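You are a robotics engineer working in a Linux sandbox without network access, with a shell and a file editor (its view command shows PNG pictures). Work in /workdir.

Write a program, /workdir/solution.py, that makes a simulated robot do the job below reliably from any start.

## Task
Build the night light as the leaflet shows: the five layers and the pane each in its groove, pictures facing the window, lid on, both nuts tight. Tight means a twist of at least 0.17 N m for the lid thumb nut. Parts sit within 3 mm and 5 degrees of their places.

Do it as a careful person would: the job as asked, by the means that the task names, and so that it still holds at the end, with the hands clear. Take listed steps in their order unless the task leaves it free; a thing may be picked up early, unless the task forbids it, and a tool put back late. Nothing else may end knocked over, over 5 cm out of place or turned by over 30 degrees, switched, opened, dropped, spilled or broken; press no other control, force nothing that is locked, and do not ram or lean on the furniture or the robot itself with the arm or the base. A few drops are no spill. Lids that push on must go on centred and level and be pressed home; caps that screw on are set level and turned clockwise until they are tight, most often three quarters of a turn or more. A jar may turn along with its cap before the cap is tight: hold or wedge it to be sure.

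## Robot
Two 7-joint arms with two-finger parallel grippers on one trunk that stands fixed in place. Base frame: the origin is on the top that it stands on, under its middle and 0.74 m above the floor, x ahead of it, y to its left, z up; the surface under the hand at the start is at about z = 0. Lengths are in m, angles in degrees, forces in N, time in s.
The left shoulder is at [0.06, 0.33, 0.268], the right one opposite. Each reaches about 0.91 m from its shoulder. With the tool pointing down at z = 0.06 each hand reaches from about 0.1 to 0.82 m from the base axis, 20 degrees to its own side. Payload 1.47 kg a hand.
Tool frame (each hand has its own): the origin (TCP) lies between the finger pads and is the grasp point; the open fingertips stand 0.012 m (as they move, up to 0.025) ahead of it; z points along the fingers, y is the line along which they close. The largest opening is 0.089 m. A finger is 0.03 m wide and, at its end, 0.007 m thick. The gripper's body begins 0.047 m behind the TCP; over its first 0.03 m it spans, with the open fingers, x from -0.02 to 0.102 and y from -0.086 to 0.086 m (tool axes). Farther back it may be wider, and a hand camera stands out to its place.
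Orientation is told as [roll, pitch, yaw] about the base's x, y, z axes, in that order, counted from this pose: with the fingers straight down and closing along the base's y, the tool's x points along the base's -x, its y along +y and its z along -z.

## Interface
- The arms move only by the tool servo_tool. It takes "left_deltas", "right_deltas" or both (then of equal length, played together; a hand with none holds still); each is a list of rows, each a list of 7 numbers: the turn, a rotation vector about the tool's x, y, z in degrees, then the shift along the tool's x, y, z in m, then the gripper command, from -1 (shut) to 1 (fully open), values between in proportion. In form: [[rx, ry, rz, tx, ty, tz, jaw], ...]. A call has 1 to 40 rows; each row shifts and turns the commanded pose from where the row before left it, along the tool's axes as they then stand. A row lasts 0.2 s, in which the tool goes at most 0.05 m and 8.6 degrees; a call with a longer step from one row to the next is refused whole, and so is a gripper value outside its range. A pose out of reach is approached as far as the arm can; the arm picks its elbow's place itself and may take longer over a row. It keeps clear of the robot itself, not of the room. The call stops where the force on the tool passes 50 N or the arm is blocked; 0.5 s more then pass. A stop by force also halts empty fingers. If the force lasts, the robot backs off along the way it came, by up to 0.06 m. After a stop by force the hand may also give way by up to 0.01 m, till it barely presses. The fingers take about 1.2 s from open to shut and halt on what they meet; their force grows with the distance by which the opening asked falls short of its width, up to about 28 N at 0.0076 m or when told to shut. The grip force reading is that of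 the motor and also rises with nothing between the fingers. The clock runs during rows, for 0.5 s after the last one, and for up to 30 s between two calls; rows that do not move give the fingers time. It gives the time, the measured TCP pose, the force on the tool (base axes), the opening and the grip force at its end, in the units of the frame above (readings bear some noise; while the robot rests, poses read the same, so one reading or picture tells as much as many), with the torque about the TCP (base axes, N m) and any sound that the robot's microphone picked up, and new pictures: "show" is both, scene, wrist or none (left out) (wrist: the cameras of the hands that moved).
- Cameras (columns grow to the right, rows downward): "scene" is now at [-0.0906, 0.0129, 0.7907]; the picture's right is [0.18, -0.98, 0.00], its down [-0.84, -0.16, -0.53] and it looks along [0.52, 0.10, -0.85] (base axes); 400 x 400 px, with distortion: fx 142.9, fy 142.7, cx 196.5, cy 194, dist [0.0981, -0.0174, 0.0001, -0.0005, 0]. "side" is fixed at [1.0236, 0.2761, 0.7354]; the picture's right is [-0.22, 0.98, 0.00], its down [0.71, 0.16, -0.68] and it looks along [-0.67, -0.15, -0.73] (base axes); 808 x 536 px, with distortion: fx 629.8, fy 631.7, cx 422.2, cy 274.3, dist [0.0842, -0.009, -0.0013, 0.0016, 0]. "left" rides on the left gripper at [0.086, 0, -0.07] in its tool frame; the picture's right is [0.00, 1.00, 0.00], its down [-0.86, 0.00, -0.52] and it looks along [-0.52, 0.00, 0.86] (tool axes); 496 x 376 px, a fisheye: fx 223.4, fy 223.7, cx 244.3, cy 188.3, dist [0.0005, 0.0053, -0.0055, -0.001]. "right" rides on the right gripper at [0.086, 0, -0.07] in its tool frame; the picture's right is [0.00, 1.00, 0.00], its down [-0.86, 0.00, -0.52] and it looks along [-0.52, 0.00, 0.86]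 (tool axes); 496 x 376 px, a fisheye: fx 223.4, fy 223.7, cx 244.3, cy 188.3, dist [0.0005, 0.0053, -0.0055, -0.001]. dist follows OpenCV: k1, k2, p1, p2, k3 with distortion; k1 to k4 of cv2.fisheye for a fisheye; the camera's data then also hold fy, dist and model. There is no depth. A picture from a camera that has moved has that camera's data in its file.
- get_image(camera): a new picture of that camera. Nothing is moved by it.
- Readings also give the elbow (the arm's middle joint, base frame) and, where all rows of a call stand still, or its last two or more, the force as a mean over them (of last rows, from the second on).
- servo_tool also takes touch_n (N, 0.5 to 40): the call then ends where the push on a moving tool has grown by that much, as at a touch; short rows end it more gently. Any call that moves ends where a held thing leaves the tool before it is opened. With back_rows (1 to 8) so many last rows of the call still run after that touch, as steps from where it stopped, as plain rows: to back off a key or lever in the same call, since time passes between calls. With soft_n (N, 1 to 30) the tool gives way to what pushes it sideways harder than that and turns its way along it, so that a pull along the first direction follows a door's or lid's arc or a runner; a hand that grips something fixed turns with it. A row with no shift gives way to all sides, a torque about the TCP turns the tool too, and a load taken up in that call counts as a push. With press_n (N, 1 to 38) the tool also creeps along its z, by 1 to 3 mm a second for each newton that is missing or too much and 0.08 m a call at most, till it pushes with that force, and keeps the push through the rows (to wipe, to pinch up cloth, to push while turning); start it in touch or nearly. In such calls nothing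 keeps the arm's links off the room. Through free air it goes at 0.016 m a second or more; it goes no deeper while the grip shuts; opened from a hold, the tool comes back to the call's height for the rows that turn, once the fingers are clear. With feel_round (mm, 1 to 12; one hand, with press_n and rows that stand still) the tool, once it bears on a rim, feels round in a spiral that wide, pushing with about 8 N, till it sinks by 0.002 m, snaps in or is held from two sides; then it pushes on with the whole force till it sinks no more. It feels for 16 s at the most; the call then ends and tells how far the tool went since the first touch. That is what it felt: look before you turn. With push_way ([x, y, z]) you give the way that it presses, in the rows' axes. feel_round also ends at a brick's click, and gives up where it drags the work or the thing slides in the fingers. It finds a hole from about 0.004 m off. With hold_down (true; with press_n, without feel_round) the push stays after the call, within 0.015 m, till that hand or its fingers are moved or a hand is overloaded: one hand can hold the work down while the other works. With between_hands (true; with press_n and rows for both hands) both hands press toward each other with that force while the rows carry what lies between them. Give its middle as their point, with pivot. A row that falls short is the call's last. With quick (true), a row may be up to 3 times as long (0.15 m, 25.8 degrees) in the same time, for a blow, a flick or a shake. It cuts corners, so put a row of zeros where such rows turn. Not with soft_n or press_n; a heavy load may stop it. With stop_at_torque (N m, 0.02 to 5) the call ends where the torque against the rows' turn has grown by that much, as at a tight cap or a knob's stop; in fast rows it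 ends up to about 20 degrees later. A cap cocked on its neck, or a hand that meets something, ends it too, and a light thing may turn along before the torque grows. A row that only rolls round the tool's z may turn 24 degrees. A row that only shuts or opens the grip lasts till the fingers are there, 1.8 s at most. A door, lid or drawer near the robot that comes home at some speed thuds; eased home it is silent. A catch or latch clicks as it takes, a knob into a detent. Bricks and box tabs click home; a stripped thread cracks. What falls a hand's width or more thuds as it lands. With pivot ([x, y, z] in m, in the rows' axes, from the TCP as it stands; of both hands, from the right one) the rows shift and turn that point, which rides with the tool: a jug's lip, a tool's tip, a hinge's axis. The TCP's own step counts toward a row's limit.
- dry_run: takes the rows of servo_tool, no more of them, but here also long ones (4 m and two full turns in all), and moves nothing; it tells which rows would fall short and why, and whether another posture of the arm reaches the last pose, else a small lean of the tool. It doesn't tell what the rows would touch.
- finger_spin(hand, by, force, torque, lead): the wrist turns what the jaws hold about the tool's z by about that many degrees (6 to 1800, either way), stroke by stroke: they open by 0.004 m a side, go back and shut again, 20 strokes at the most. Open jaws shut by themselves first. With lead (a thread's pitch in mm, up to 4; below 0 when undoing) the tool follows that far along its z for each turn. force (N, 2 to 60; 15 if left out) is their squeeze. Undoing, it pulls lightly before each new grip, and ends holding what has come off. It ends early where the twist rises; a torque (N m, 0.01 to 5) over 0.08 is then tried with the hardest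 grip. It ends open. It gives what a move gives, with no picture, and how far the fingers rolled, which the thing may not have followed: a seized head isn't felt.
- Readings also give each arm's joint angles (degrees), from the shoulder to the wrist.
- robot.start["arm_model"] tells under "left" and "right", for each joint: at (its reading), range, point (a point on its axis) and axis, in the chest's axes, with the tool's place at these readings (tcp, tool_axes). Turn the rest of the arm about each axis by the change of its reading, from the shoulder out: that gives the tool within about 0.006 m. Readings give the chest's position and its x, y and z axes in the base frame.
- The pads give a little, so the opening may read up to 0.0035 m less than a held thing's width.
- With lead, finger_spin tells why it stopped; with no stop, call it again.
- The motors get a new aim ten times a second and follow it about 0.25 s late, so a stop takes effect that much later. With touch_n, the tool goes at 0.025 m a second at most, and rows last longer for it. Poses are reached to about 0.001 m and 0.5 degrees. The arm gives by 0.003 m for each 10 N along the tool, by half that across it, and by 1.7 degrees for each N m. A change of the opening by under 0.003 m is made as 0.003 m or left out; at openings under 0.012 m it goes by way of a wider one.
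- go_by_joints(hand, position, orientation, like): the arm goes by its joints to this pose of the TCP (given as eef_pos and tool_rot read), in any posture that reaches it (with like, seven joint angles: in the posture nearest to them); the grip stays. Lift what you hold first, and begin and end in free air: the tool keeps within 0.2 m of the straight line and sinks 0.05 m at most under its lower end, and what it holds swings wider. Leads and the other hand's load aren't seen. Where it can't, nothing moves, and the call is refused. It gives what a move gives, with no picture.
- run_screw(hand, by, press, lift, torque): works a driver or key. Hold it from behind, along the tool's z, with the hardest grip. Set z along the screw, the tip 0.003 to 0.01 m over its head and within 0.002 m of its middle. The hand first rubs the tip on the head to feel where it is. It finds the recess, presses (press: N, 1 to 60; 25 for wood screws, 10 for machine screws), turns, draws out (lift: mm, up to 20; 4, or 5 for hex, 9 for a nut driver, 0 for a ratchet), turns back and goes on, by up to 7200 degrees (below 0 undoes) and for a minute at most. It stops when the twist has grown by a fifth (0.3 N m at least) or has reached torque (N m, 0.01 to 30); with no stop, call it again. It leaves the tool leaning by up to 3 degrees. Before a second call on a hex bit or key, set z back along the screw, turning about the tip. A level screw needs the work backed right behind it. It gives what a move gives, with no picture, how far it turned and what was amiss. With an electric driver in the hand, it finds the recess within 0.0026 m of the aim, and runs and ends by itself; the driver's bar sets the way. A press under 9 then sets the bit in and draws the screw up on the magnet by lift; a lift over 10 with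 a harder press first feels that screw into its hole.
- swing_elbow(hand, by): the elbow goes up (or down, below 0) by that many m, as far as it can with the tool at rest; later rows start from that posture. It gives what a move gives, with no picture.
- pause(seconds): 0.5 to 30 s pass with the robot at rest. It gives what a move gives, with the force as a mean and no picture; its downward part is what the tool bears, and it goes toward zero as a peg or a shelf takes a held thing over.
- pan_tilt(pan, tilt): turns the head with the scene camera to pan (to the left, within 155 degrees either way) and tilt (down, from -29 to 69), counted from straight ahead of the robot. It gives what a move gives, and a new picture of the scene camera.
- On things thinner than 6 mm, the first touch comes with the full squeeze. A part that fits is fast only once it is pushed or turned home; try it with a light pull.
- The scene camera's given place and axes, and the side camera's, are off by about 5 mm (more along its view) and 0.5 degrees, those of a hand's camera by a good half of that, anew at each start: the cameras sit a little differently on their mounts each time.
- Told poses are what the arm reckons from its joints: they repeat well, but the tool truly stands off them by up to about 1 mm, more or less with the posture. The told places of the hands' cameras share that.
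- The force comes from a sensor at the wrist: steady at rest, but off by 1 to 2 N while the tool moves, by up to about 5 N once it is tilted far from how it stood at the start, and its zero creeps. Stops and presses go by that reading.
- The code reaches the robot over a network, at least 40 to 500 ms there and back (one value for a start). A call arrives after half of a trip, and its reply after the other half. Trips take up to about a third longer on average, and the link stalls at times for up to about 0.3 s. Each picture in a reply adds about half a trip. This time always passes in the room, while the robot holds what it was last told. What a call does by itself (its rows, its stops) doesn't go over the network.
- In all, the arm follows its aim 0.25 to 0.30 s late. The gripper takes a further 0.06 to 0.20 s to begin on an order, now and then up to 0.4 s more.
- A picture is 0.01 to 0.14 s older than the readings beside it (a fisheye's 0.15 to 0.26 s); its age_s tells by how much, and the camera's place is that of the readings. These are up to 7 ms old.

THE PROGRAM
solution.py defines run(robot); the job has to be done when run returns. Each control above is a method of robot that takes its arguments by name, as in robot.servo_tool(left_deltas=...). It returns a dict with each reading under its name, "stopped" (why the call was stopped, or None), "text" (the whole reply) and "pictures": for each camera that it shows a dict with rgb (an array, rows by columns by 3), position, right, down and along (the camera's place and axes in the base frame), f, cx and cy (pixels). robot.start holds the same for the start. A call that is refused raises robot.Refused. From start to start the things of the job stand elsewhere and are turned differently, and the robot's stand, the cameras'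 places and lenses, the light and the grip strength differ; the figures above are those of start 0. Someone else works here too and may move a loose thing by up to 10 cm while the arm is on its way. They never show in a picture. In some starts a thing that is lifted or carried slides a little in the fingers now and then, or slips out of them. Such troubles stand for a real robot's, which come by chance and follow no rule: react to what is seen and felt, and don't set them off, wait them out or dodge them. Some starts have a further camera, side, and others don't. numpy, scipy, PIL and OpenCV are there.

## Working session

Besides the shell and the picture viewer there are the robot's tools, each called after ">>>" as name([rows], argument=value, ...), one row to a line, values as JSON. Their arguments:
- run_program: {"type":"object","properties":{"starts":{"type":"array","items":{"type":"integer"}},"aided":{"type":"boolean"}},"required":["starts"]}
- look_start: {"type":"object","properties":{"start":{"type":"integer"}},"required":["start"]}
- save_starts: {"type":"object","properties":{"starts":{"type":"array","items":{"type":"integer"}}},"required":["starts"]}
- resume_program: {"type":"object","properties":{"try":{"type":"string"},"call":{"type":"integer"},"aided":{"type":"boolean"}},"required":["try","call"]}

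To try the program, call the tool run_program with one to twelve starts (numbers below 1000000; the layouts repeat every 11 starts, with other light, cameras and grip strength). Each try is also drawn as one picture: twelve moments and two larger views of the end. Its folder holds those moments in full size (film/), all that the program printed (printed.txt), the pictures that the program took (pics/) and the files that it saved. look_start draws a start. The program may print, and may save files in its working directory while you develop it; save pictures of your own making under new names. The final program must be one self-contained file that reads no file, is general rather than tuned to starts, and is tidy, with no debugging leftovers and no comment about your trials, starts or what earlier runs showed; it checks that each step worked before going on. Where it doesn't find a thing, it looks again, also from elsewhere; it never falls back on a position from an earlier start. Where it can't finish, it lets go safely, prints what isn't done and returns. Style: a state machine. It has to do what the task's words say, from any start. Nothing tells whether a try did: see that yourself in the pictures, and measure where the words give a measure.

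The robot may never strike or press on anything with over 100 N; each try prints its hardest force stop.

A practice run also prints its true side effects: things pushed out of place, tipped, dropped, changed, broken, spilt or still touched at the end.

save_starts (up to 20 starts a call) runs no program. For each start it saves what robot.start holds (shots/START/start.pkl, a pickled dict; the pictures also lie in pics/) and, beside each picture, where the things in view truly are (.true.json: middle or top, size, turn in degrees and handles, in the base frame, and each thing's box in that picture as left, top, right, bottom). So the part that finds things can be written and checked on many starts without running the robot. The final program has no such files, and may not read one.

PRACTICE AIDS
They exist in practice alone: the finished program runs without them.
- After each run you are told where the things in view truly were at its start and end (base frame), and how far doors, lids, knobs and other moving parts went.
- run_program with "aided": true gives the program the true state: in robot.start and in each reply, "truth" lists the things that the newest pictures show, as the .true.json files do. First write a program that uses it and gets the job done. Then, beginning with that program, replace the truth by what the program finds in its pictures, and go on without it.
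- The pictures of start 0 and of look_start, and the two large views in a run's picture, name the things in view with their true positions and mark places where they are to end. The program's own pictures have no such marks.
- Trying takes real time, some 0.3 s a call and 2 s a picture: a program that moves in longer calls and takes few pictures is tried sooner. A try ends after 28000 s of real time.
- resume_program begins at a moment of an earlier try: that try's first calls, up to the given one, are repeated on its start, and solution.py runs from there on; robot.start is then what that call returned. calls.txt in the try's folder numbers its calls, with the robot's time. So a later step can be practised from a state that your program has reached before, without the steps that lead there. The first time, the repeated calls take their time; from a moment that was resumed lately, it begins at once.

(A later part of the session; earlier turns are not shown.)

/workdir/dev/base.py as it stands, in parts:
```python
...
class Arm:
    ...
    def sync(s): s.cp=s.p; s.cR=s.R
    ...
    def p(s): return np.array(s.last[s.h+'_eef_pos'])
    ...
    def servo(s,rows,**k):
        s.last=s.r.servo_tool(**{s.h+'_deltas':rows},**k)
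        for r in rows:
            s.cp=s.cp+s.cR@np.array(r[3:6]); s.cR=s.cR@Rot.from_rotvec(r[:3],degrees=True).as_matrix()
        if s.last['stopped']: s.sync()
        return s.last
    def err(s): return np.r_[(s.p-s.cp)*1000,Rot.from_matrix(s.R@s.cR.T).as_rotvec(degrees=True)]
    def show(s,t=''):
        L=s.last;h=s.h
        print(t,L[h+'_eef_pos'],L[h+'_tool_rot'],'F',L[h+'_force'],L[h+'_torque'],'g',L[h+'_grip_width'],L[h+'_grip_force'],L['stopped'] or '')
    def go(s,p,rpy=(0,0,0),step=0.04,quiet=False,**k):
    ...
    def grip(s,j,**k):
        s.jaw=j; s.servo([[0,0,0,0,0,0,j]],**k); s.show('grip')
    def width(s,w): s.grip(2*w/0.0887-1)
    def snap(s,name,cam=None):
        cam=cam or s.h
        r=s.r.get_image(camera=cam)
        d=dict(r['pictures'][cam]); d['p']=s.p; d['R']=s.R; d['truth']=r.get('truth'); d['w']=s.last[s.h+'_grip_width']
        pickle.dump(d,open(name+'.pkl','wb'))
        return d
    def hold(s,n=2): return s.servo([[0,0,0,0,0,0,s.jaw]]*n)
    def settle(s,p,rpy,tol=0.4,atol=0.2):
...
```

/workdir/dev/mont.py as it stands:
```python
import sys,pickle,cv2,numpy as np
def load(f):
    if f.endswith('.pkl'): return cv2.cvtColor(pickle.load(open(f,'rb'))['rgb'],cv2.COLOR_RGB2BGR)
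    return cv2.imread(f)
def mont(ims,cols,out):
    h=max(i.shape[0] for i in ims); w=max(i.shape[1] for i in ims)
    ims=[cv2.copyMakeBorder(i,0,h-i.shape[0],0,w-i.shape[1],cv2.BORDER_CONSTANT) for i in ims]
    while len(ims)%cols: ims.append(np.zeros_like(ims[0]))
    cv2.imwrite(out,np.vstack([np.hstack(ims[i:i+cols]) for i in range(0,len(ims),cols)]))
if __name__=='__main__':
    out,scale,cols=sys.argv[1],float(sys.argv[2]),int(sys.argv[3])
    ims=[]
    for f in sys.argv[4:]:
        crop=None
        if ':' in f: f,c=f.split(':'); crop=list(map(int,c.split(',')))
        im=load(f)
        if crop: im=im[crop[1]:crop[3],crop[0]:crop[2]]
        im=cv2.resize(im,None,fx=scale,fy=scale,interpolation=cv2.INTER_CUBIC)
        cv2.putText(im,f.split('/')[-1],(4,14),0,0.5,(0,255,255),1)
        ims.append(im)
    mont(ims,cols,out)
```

```bash
cd /workdir; R=$(ls -d runs/010*); python3 dev/mont.py v1.png 1.2 3 $R/lid_top.pkl $R/nuts_a.pkl $R/nuts_d.pkl $R/studs.pkl $R/stud_a.pkl $R/stud_b.pkl; tail -1 $R/calls.txt; cut -c1-150 $R/printed.txt | head -12
```

```text
220 335.9 s get_image
settled 0 [-0.2   0.2  -0.5   0.1   0.1   0.05] [0.4576, 0.1455, 0.1695] [-0.1, -0.1, 177.4] F [0.6, 0.4, 0.0] [-0.05, 0.09, 0.01] g 0.0 21.1 
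go [0.4578 0.1453 0.135 ] [  0.    0.  177.4] -> [0.4582, 0.1456, 0.1346] [-0.1, -0.1, 177.4] F [-0.1, 0.6, -0.3] [-0.07, -0.02, 0.01] g 0.0 20.7 
grip [0.4585, 0.1458, 0.1345] [-0.1, 0.0, 177.5] F [-0.2, 0.8, -0.1] [-0.1, -0.03, 0.0] g 0.05 0.0 
go [0.4573 0.1458 0.22  ] [  0.    0.  177.4] -> [0.4575, 0.1462, 0.22] [0.0, 0.1, 177.5] F [0.2, 0.6, 0.0] [-0.08, 0.02, 0.0] g 0.05 0.1 
go [0.55 0.4  0.3 ] [  0   0 180] -> [0.5497, 0.4007, 0.3006] [-0.3, 0.1, -180.0] F [0.1, 0.9, 0.0] [-0.11, 0.02, 0.0] g 0.05 0.1 
go [0.45 0.05 0.36] [0 0 0] -> [0.4504, 0.0498, 0.3592] [-0.1, 0.0, 0.0] F [-0.1, 0.2, 0.1] [-0.05, -0.02, 0.01] g 0.05 0.1 
go [0.33 0.15 0.25] [0 0 0] -> [0.3294, 0.1498, 0.2501] [-0.1, -0.1, 0.0] F [-0.1, 0.7, 0.3] [-0.12, -0.01, 0.01] g 0.05 0.1 
[23.4, 19.6, 44.2, 94.2, -14.3, 72.2, -109.6] [0.1681, -0.2432, 0.531]
go [0.27  0.185 0.12 ] [0 0 0] -> [0.2698, 0.1852, 0.1194] [-0.1, 0.0, 0.0] F [-0.3, 0.4, 0.6] [-0.07, -0.03, 0.0] g 0.05 0.1 
[32.2, 29.3, 41.2, 104.2, -23.1, 55.2, -96.8] [0.1922, -0.2059, 0.5039]
settled 1 [-0.18  0.12  0.1  -0.1   0.1  -0.1 ] [0.1678, 0.1951, 0.0701] [-0.1, 0.1, -0.1] F [-0.1, 0.4, 0.3] [-0.08, -0.01, 0.0] g 0.05 0.1 
[41.3, 31.4, 40.7, 111.0, -27.2, 47.7, -83.2] [0.1781, -0.1811, 0.4971]
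```

View /workdir/v1.png

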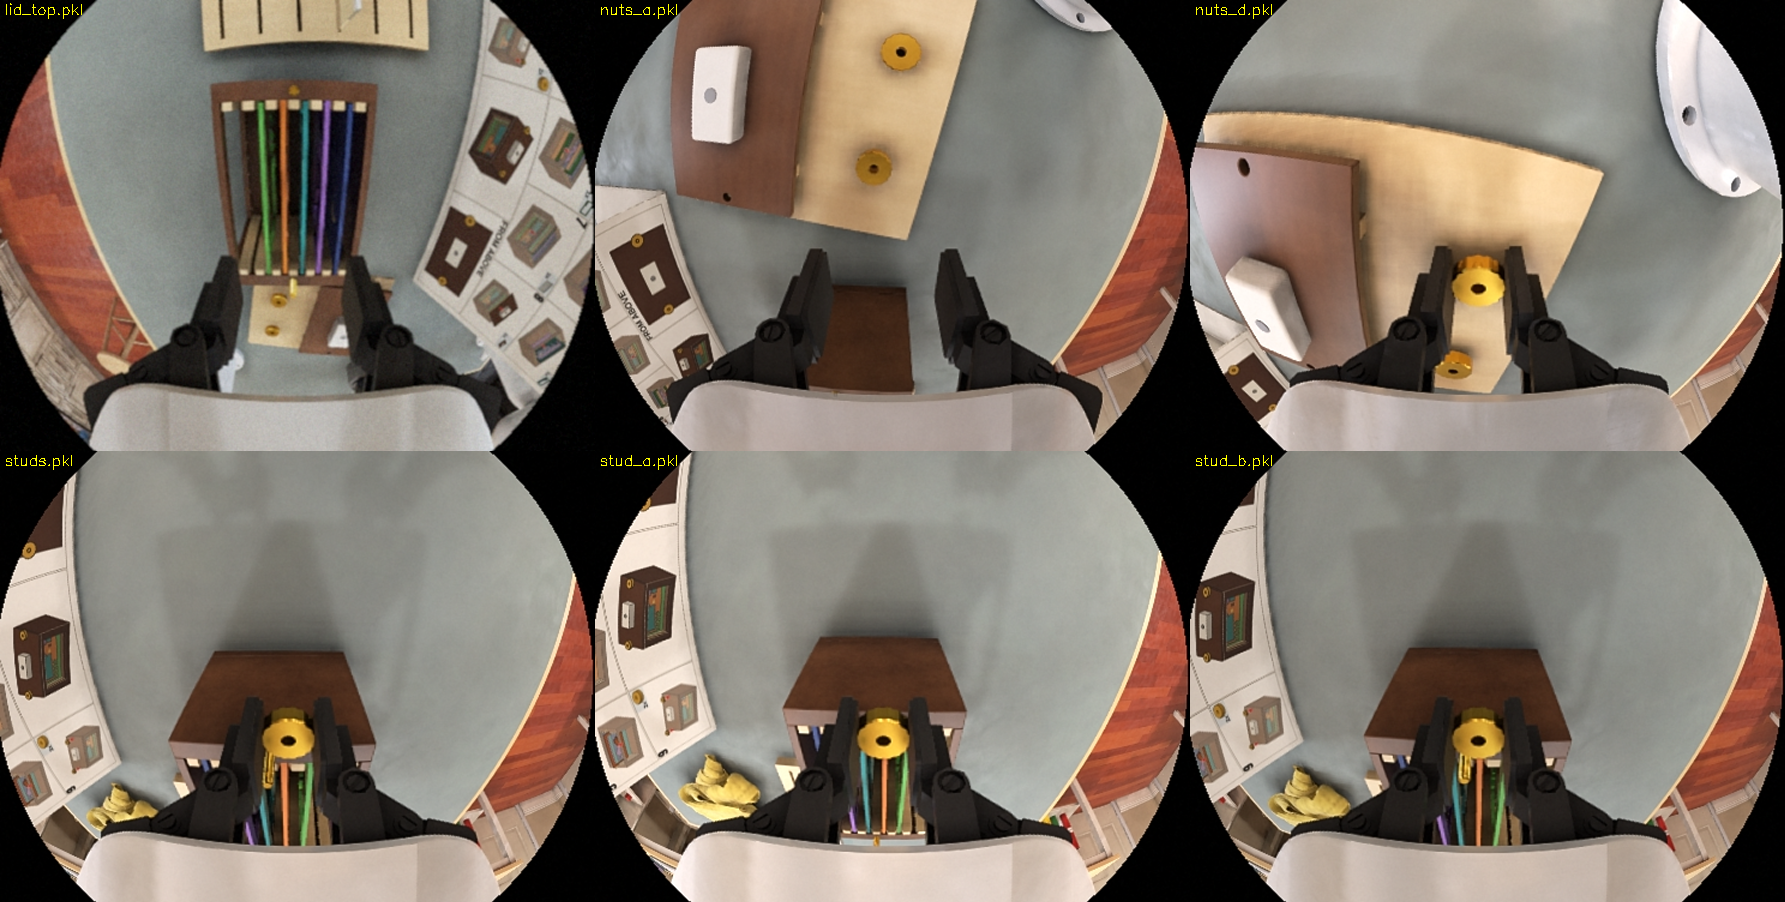

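```bash
cd /workdir; python3 - <<'E'
s=open('dev/base.py').read()
s=s.replace("        if s.last['stopped']: s.sync()\n","""        if s.last['stopped']: s.sync()
        elif np.linalg.norm(s.p-s.cp)>0.004 and 'press_n' not in k:
            print('SHORT',s.p,s.cp,s.last['text'].split('head pan')[1][20:],s.last[s.h+'_joint angles'],s.last[s.h+'_elbow'],[q for q in s.last if q not in s.r.start]); s.sync()
""")
open('dev/base.py','w').write(s)
E
cat > dev/e9.py <<'E'
def tail(r): return r['text'].split('head pan')[1][20:]
def run(robot):
    a=Arm(robot); a.jaw=2*0.06/0.0887-1
    C=np.array([0.4573,0.1458]); cy=-2.65; ex=np.array([np.cos(np.radians(cy)),np.sin(np.radians(cy))])
    a.go([0.35,0.146,0.26],(0,0,90),quiet=True)
    a.go([0.3,0.1,0.22],(0,0,180),quiet=True)
    a.settle([0.184,0.079,0.08],(0,0,168))
    a.go([0.184,0.079,0.049],(0,0,168),touch_n=5,quiet=True)
    a.grip(-1)
    a.go([0.184,0.079,0.2],(0,0,168))
    rpy=(0,0,180+cy); P=C+[0.0005,-0.0005]
    a.go([*C,0.2],rpy)
    a.settle([*P,0.17],rpy)
    a.go([*P,0.135],rpy,step=0.003,touch_n=4)
    if a.p[2]>0.15:
        a.servo([[0,0,0,0,0,0,-1]]*3,press_n=8,feel_round=3); print(tail(a.last)); a.sync(); a.show('felt')
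        a.go([*a.p[:2],0.135],rpy,step=0.003,touch_n=4)
    a.snap('lid_on'); a.width(0.05)
    a.go([*C,0.22],rpy); a.hold(); a.snap('lid_top')
    a.go([0.55,0.4,0.3],(0,0,180));print(a.last['left_joint angles'],a.last['left_elbow'])
    b=Arm(robot,'right'); b.last=a.last; b.sync()
    b.jaw=2*0.05/0.0887-1
    b.go([0.45,0.05,0.36],quiet=True); b.go([0.33,0.15,0.25],quiet=True)
    b.go([0.27,0.185,0.12],quiet=True)
    b.settle([0.168,0.195,0.07],(0,0,0))
    b.go([0.168,0.195,0.0325],(0,0,0),touch_n=4,quiet=True)
    b.grip(-1)
    b.go([0.168,0.195,0.2]); b.go([0.26,0.15,0.1]); b.go([0.26,0.15,0.22])
    if b.p[2]<0.2: return
    b.go([0.5,0.146,0.22]); b.hold(); b.snap('studs')
    S=C+ex*0.0815
    b.settle([*S,0.165],(0,0,0)); b.snap('stud_a')
    b.go([*S,0.13],(0,0,0),step=0.002,touch_n=3); b.snap('stud_b'); b.snap('stud_b_side','side')
E
cat dev/base.py dev/e9.py > solution.py
```

```text
(no output)
```

>>> run_program(starts=[0])

```text
start 0: the program ran to its end; ended at 78 s after 51 calls; force stops 0; side effects: light nut1 is still touched; picture: runs/011_start0/film.png
truly, at the start (base frame, m): night light case middle [0.457, 0.146, 0.066], turned 177.0 degrees; sky layer middle [0.67, 0.134, 0.054], turned -180.0 degrees; mountain layer middle [0.67, 0.02, 0.054], turned -180.0 degrees; forest layer middle [0.67, 0.21, 0.054], turned -180.0 degrees; cottage layer middle [0.67, 0.058, 0.054], turned -180.0 degrees; meadow layer middle [0.67, 0.172, 0.054], turned -180.0 degrees; night light pane middle [0.67, 0.096, 0.054], turned -180.0 degrees; lamp lid middle [0.184, 0.079, 0.03], turned 168.0 degrees; lid thumb nut middle [0.246, 0.178, 0.013], turned 78.0 degrees; lid thumb nut middle [0.168, 0.195, 0.013], turned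 78.0 degrees; night light leaflet middle [0.458, -0.155, 0.133], turned 172.0 degrees; lamp lid board middle [0.193, 0.123, 0.008], turned 168.0 degrees
truly, at the end (base frame, m): night light case middle [0.457, 0.146, 0.066], turned 177.0 degrees; sky layer middle [0.67, 0.134, 0.054], turned -180.0 degrees; mountain layer middle [0.67, 0.02, 0.054], turned -180.0 degrees; forest layer middle [0.67, 0.21, 0.054], turned -180.0 degrees; cottage layer middle [0.67, 0.058, 0.054], turned -180.0 degrees; meadow layer middle [0.67, 0.172, 0.054], turned -180.0 degrees; night light pane middle [0.67, 0.096, 0.054], turned -180.0 degrees; lamp lid middle [0.458, 0.146, 0.126], turned 177.0 degrees; lid thumb nut middle [0.246, 0.178, 0.013], turned 78.0 degrees; lid thumb nut middle [0.539, 0.143, 0.137], turned 65.0 degrees; layer rack middle [0.67, 0.115, 0.008], turned -180.0 degrees; night light leaflet middle [0.458, -0.155, 0.133], turned 172.0 degrees; lamp lid board middle [0.193, 0.123, 0.008], turned 168.0 degrees; yellow t-shirt middle [0.846, -0.152, 0.023], its own corners (two of the hem, then the upper outer ends) [[0.935, -0.133, 0.002], [0.865, -0.074, 0.015], [0.791, -0.065, 0.011], [0.881, -0.254, 0.001]], the middle of its top edge [0.739, -0.12, 0.014], 24% lying open
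, -0.02, 0.0] g 0.034 27.3 
go [0.4573 0.1458 0.2   ] [  0.    0.  177.4] -> [0.4575, 0.1454, 0.2009] [-0.1, 0.1, 176.9] F [-0.4, -0.1, -1.3] [0.02, -0.05, 0.0] g 0.034 27.9 
settled 7 [ 0.08  0.18 -0.1   0.2   0.09  0.05] [0.4579, 0.1455, 0.1699] [-0.2, -0.1, 177.4] F [0.1, 0.2, -1.4] [-0.03, 0.01, 0.01] g 0.034 27.9 
go [0.4578 0.1453 0.135 ] [  0.    0.  177.4] -> [0.4582, 0.1449, 0.1451] [0.0, 0.2, 177.3] F [-0.2, 0.8, 1.9] [-0.01, 0.33, 0.0] g 0.034 28.3 stopped in row 11 (left hand): the force on the tool changed by as much as was asked; the commanded pose now lies on the row's line, as far along as the tool got
grip [0.4582, 0.1449, 0.1451] [0.0, 0.2, 177.3] F [0.6, 0.8, 0.1] [-0.11, 0.09, 0.01] g 0.0504 0.1 
go [0.4573 0.1458 0.22  ] [  0.    0.  177.4] -> [0.4573, 0.1467, 0.2202] [0.2, -0.2, 177.9] F [0.0, 0.6, -0.7] [-0.08, 0.0, 0.0] g 0.0504 0.1 
go [0.55 0.4  0.3 ] [  0   0 180] -> [0.5494, 0.4009, 0.2998] [0.0, -0.1, 180.0] F [0.4, 0.6, 0.1] [-0.08, 0.06, 0.0] g 0.0504 0.0 
[2.2, 3.1, -10.8, 101.5, 0.6, 75.6, -8.7] [0.1279, 0.3368, 0.558]
settled 7 [-0.28  0.52 -0.4  -0.    0.2  -0.  ] [0.1677, 0.1955, 0.0696] [0.0, 0.2, 0.0] F [-0.3, 0.0, 0.0] [-0.01, -0.04, 0.0] g 0.05 0.0 
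grip [0.1675, 0.195, 0.032] [0.1, -0.2, 0.0] F [-0.4, 0.2, 0.1] [-0.04, -0.06, 0.01] g 0.0239 27.5 
SHORT [0.1675 0.1944 0.1375] [0.168 0.195 0.2  ]  [37.7, 24.5, 45.6, 108.9, -21.4, 55.2, -86.9] [0.1602, -0.206, 0.5189] ['right hand out of reach, approached as far as the arm can', "right joints allow a turn about the tool's z of"]
go [0.168 0.195 0.2  ] [0 0 0] -> [0.1675, 0.1944, 0.1375] [0.1, -0.2, 0.0] F [-0.3, 0.3, -0.4] [-0.06, -0.05, 0.0] g 0.0239 27.6 
go [0.26 0.15 0.1 ] [0 0 0] -> [0.2605, 0.1498, 0.0995] [0.1, 0.0, -0.1] F [-0.4, 0.2, -0.3] [-0.04, -0.05, 0.01] g 0.0239 27.6 
go [0.26 0.15 0.22] [0 0 0] -> [0.2612, 0.15, 0.2198] [0.1, 0.0, -0.2] F [-0.1, 0.0, 0.2] [-0.03, -0.05, 0.01] g 0.0239 28.1 
go [0.5   0.146 0.22 ] [0 0 0] -> [0.5005, 0.1464, 0.2192] [0.1, 0.0, 0.0] F [-0.1, -0.1, 0.1] [0.01, -0.01, -0.01] g 0.0239 27.7 
settled 2 [-0.2  -0.01 -0.1  -0.2   0.   -0.1 ] [0.5385, 0.142, 0.1649] [-0.2, 0.0, -0.1] F [-0.3, 0.1, -0.3] [-0.02, -0.03, 0.01] g 0.0239 28.1 
go [0.5387 0.142  0.13  ] [0 0 0] -> [0.5385, 0.1423, 0.1553] [-0.2, 0.0, -0.1] F [-0.5, 0.1, 0.7] [-0.03, -0.01, 0.0] g 0.0232 27.3 stopped in row 7 (right hand): the force on the tool changed by as much as was asked; the commanded pose now lies on the row's line, as far along as the tool got
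```

```bash
cd /workdir; R=$(ls -d runs/011*); python3 dev/mont.py v1.png 1.2 3 $R/lid_on.pkl $R/lid_top.pkl  $R/studs.pkl $R/stud_a.pkl $R/stud_b.pkl $R/stud_b_side.pkl:200,50,696,426; tail -1 $R/calls.txt; cut -c1-150 $R/printed.txt | head -9
```

```text
51 77.5 s get_image
settled 3 [ 0.28  0.09 -0.3   0.02  0.1   0.2 ] [0.1843, 0.0791, 0.0797] [0.0, -0.1, 168.2] F [-0.1, 0.7, 0.2] [-0.1, -0.02, 0.0] g 0.0599 0.1 
grip [0.1832, 0.0788, 0.0492] [0.1, 0.3, 167.8] F [-0.1, -0.3, -0.1] [0.03, -0.02, 0.0] g 0.034 28.0 
go [0.184 0.079 0.2  ] [  0   0 168] -> [0.1834, 0.0792, 0.2003] [0.0, 0.2, 167.7] F [-0.1, -0.3, -1.3] [0.04, -0.02, 0.0] g 0.034 27.3 
go [0.4573 0.1458 0.2   ] [  0.    0.  177.4] -> [0.4575, 0.1454, 0.2009] [-0.1, 0.1, 176.9] F [-0.4, -0.1, -1.3] [0.02, -0.05, 0.0] g 0.034 27.9 
settled 7 [ 0.08  0.18 -0.1   0.2   0.09  0.05] [0.4579, 0.1455, 0.1699] [-0.2, -0.1, 177.4] F [0.1, 0.2, -1.4] [-0.03, 0.01, 0.01] g 0.034 27.9 
go [0.4578 0.1453 0.135 ] [  0.    0.  177.4] -> [0.4582, 0.1449, 0.1451] [0.0, 0.2, 177.3] F [-0.2, 0.8, 1.9] [-0.01, 0.33, 0.0] g 0.034 28.3 stopped
grip [0.4582, 0.1449, 0.1451] [0.0, 0.2, 177.3] F [0.6, 0.8, 0.1] [-0.11, 0.09, 0.01] g 0.0504 0.1 
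go [0.4573 0.1458 0.22  ] [  0.    0.  177.4] -> [0.4573, 0.1467, 0.2202] [0.2, -0.2, 177.9] F [0.0, 0.6, -0.7] [-0.08, 0.0, 0.0] g 0.0504 0.1 
go [0.55 0.4  0.3 ] [  0   0 180] -> [0.5494, 0.4009, 0.2998] [0.0, -0.1, 180.0] F [0.4, 0.6, 0.1] [-0.08, 0.06, 0.0] g 0.0504 0.0 
```

View /workdir/v1.png

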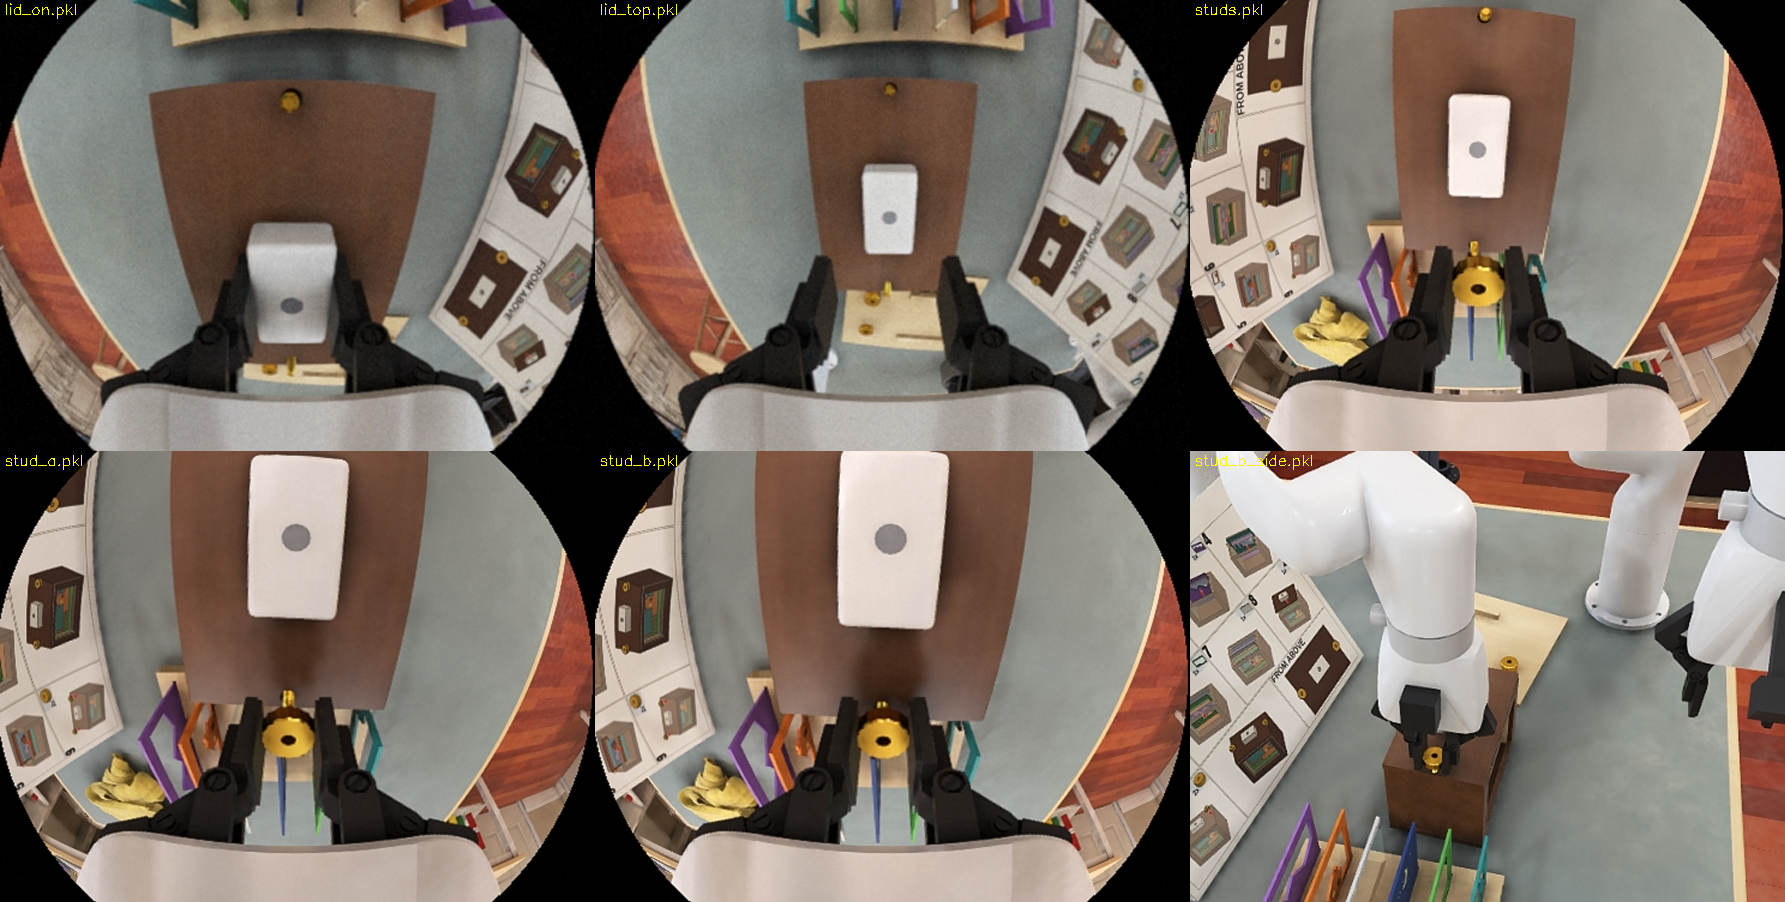

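```bash
cd /workdir && ls && ls dev runs && cat dev/base.py && cat dev/e9.py && cat dev/cam.py
```

```text
dev
m_scene.png
m_side.png
pics
runs
shots
solution.py
start0
v1.png
v2.png
v3.png
dev:
ba.py
base.py
cam.py
e1.py
e2.py
e3.py
e4.py
e5.py
e6.py
e7.py
e8.py
e9.py
mont.py

runs:
002_start0
003_start0
004_start0
005_start0
006_start0
007_start0
008_start0
009_start0
010_start0
011_start0
import json, pickle, math
import numpy as np, cv2
from scipy.spatial.transform import Rotation as Rot
R0=np.diag([-1.,1,-1])
def rot_of(rpy): return Rot.from_euler('xyz',rpy,degrees=True).as_matrix()@R0
def rpy_of(R): return Rot.from_matrix(R@R0).as_euler('xyz',degrees=True)
class Arm:
    def __init__(s,robot,hand='left'):
        s.r=robot; s.h=hand; s.last=robot.start; s.jaw=1.0; s.sync()
    def sync(s): s.cp=s.p; s.cR=s.R
    @property
    def p(s): return np.array(s.last[s.h+'_eef_pos'])
    @property
    def R(s): return rot_of(s.last[s.h+'_tool_rot'])
    def rows(s,p,R,step=0.04,ang=7.5,p0=None,R0_=None):
        p0=s.cp if p0 is None else p0; Ra=s.cR if R0_ is None else R0_
        rv=Rot.from_matrix(Ra.T@R).as_rotvec()
        n=max(1,math.ceil(np.linalg.norm(p-p0)/step),math.ceil(np.degrees(np.linalg.norm(rv))/ang))
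        out=[]
        for i in range(n):
            Ri=Ra@Rot.from_rotvec(rv*i/n).as_matrix()
            out.append([*np.degrees(rv/n).tolist(),*(Ri.T@(p-p0)/n).tolist(),s.jaw])
        return out
    def servo(s,rows,**k):
        s.last=s.r.servo_tool(**{s.h+'_deltas':rows},**k)
        for r in rows:
            s.cp=s.cp+s.cR@np.array(r[3:6]); s.cR=s.cR@Rot.from_rotvec(r[:3],degrees=True).as_matrix()
        if s.last['stopped']: s.sync()
        elif np.linalg.norm(s.p-s.cp)>0.004 and 'press_n' not in k:
            print('SHORT',s.p,s.cp,s.last['text'].split('head pan')[1][20:],s.last[s.h+'_joint angles'],s.last[s.h+'_elbow'],[q for q in s.last if q not in s.r.start]); s.sync()
        return s.last
    def err(s): return np.r_[(s.p-s.cp)*1000,Rot.from_matrix(s.R@s.cR.T).as_rotvec(degrees=True)]
    def show(s,t=''):
        L=s.last;h=s.h
        print(t,L[h+'_eef_pos'],L[h+'_tool_rot'],'F',L[h+'_force'],L[h+'_torque'],'g',L[h+'_grip_width'],L[h+'_grip_force'],L['stopped'] or '')
    def go(s,p,rpy=(0,0,0),step=0.04,quiet=False,**k):
        p=np.array(p,float); R=rot_of(rpy)
        rows=s.rows(p,R,step)
        while len(rows)>40:
            s.servo(rows[:40],**k); rows=rows[40:]
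            if s.last['stopped']: break
        else: s.servo(rows,**k)
        if not quiet: s.show('go %s %s ->'%(np.round(p,4),np.round(rpy,1)))
        return s.last
    def grip(s,j,**k):
        s.jaw=j; s.servo([[0,0,0,0,0,0,j]],**k); s.show('grip')
    def width(s,w): s.grip(2*w/0.0887-1)
    def snap(s,name,cam=None):
        cam=cam or s.h
        r=s.r.get_image(camera=cam)
        d=dict(r['pictures'][cam]); d['p']=s.p; d['R']=s.R; d['truth']=r.get('truth'); d['w']=s.last[s.h+'_grip_width']
        pickle.dump(d,open(name+'.pkl','wb'))
        return d
    def hold(s,n=2): return s.servo([[0,0,0,0,0,0,s.jaw]]*n)
    def settle(s,p,rpy,tol=0.4,atol=0.2):
        p=np.array(p,float); R=rot_of(rpy)
        for i in range(8):
            rows=s.rows(p,R)
            if i: rows=[[0.5,0.5,0.5,0,0,-0.002,s.jaw],[-0.5,-0.5,-0.5,0,0,0.002,s.jaw]]+rows
            s.servo(rows+[[0,0,0,0,0,0,s.jaw]]*2)
            e=s.err()
            s.cp=s.cp+0.6*e[:3]/1000; s.cR=Rot.from_rotvec(0.6*e[3:],degrees=True).as_matrix()@s.cR
            if max(abs(e[:2]))<tol and max(abs(e[3:]))<atol: break
        s.show('settled %d %s'%(i,np.round(e,2)))
def tail(r): return r['text'].split('head pan')[1][20:]
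def run(robot):
    a=Arm(robot); a.jaw=2*0.06/0.0887-1
    C=np.array([0.4573,0.1458]); cy=-2.65; ex=np.array([np.cos(np.radians(cy)),np.sin(np.radians(cy))])
    a.go([0.35,0.146,0.26],(0,0,90),quiet=True)
    a.go([0.3,0.1,0.22],(0,0,180),quiet=True)
    a.settle([0.184,0.079,0.08],(0,0,168))
    a.go([0.184,0.079,0.049],(0,0,168),touch_n=5,quiet=True)
    a.grip(-1)
    a.go([0.184,0.079,0.2],(0,0,168))
    rpy=(0,0,180+cy); P=C+[0.0005,-0.0005]
    a.go([*C,0.2],rpy)
    a.settle([*P,0.17],rpy)
    a.go([*P,0.135],rpy,step=0.003,touch_n=4)
    if a.p[2]>0.15:
        a.servo([[0,0,0,0,0,0,-1]]*3,press_n=8,feel_round=3); print(tail(a.last)); a.sync(); a.show('felt')
        a.go([*a.p[:2],0.135],rpy,step=0.003,touch_n=4)
    a.snap('lid_on'); a.width(0.05)
    a.go([*C,0.22],rpy); a.hold(); a.snap('lid_top')
    a.go([0.55,0.4,0.3],(0,0,180));print(a.last['left_joint angles'],a.last['left_elbow'])
    b=Arm(robot,'right'); b.last=a.last; b.sync()
    b.jaw=2*0.05/0.0887-1
    b.go([0.45,0.05,0.36],quiet=True); b.go([0.33,0.15,0.25],quiet=True)
    b.go([0.27,0.185,0.12],quiet=True)
    b.settle([0.168,0.195,0.07],(0,0,0))
    b.go([0.168,0.195,0.0325],(0,0,0),touch_n=4,quiet=True)
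    b.grip(-1)
    b.go([0.168,0.195,0.2]); b.go([0.26,0.15,0.1]); b.go([0.26,0.15,0.22])
    if b.p[2]<0.2: return
    b.go([0.5,0.146,0.22]); b.hold(); b.snap('studs')
    S=C+ex*0.0815
    b.settle([*S,0.165],(0,0,0)); b.snap('stud_a')
    b.go([*S,0.13],(0,0,0),step=0.002,touch_n=3); b.snap('stud_b'); b.snap('stud_b_side','side')
import numpy as np, cv2, pickle, json
def axes(c): return np.array([c['right'],c['down'],c['along']],float)
def project(c,P):
    P=np.asarray(P,float); q=(P-np.array(c['position']))@axes(c).T
    d=c['dist']
    if c['model']=='fisheye':
        r=np.hypot(q[...,0],q[...,1])+1e-12; t=np.arctan2(r,q[...,2]); t2=t*t
        td=t*(1+t2*(d[0]+t2*(d[1]+t2*(d[2]+t2*d[3]))))
        x=q[...,0]/r*td; y=q[...,1]/r*td
    else:
        a=q[...,0]/q[...,2]; b=q[...,1]/q[...,2]; r2=a*a+b*b; k=1+r2*(d[0]+r2*(d[1]+r2*d[4]))
        x=a*k+2*d[2]*a*b+d[3]*(r2+2*a*a); y=b*k+d[2]*(r2+2*b*b)+2*d[3]*a*b
    return np.stack([c['cx']+c['f']*x,c['cy']+c['fy']*y],-1)
def ortho(c,o,ex,ey,w,h,res,interp=cv2.INTER_CUBIC):
    u=(np.arange(int(w/res))+.5)*res-w/2; v=(np.arange(int(h/res))+.5)*res-h/2
    P=np.array(o)+u[None,:,None]*np.array(ex)+v[:,None,None]*np.array(ey)
    m=project(c,P).astype(np.float32)
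    return cv2.remap(c['rgb'],m[...,0],m[...,1],interp)
def L(f): return pickle.load(open(f,'rb'))
def save(f,im): cv2.imwrite(f,cv2.cvtColor(im,cv2.COLOR_RGB2BGR))
```

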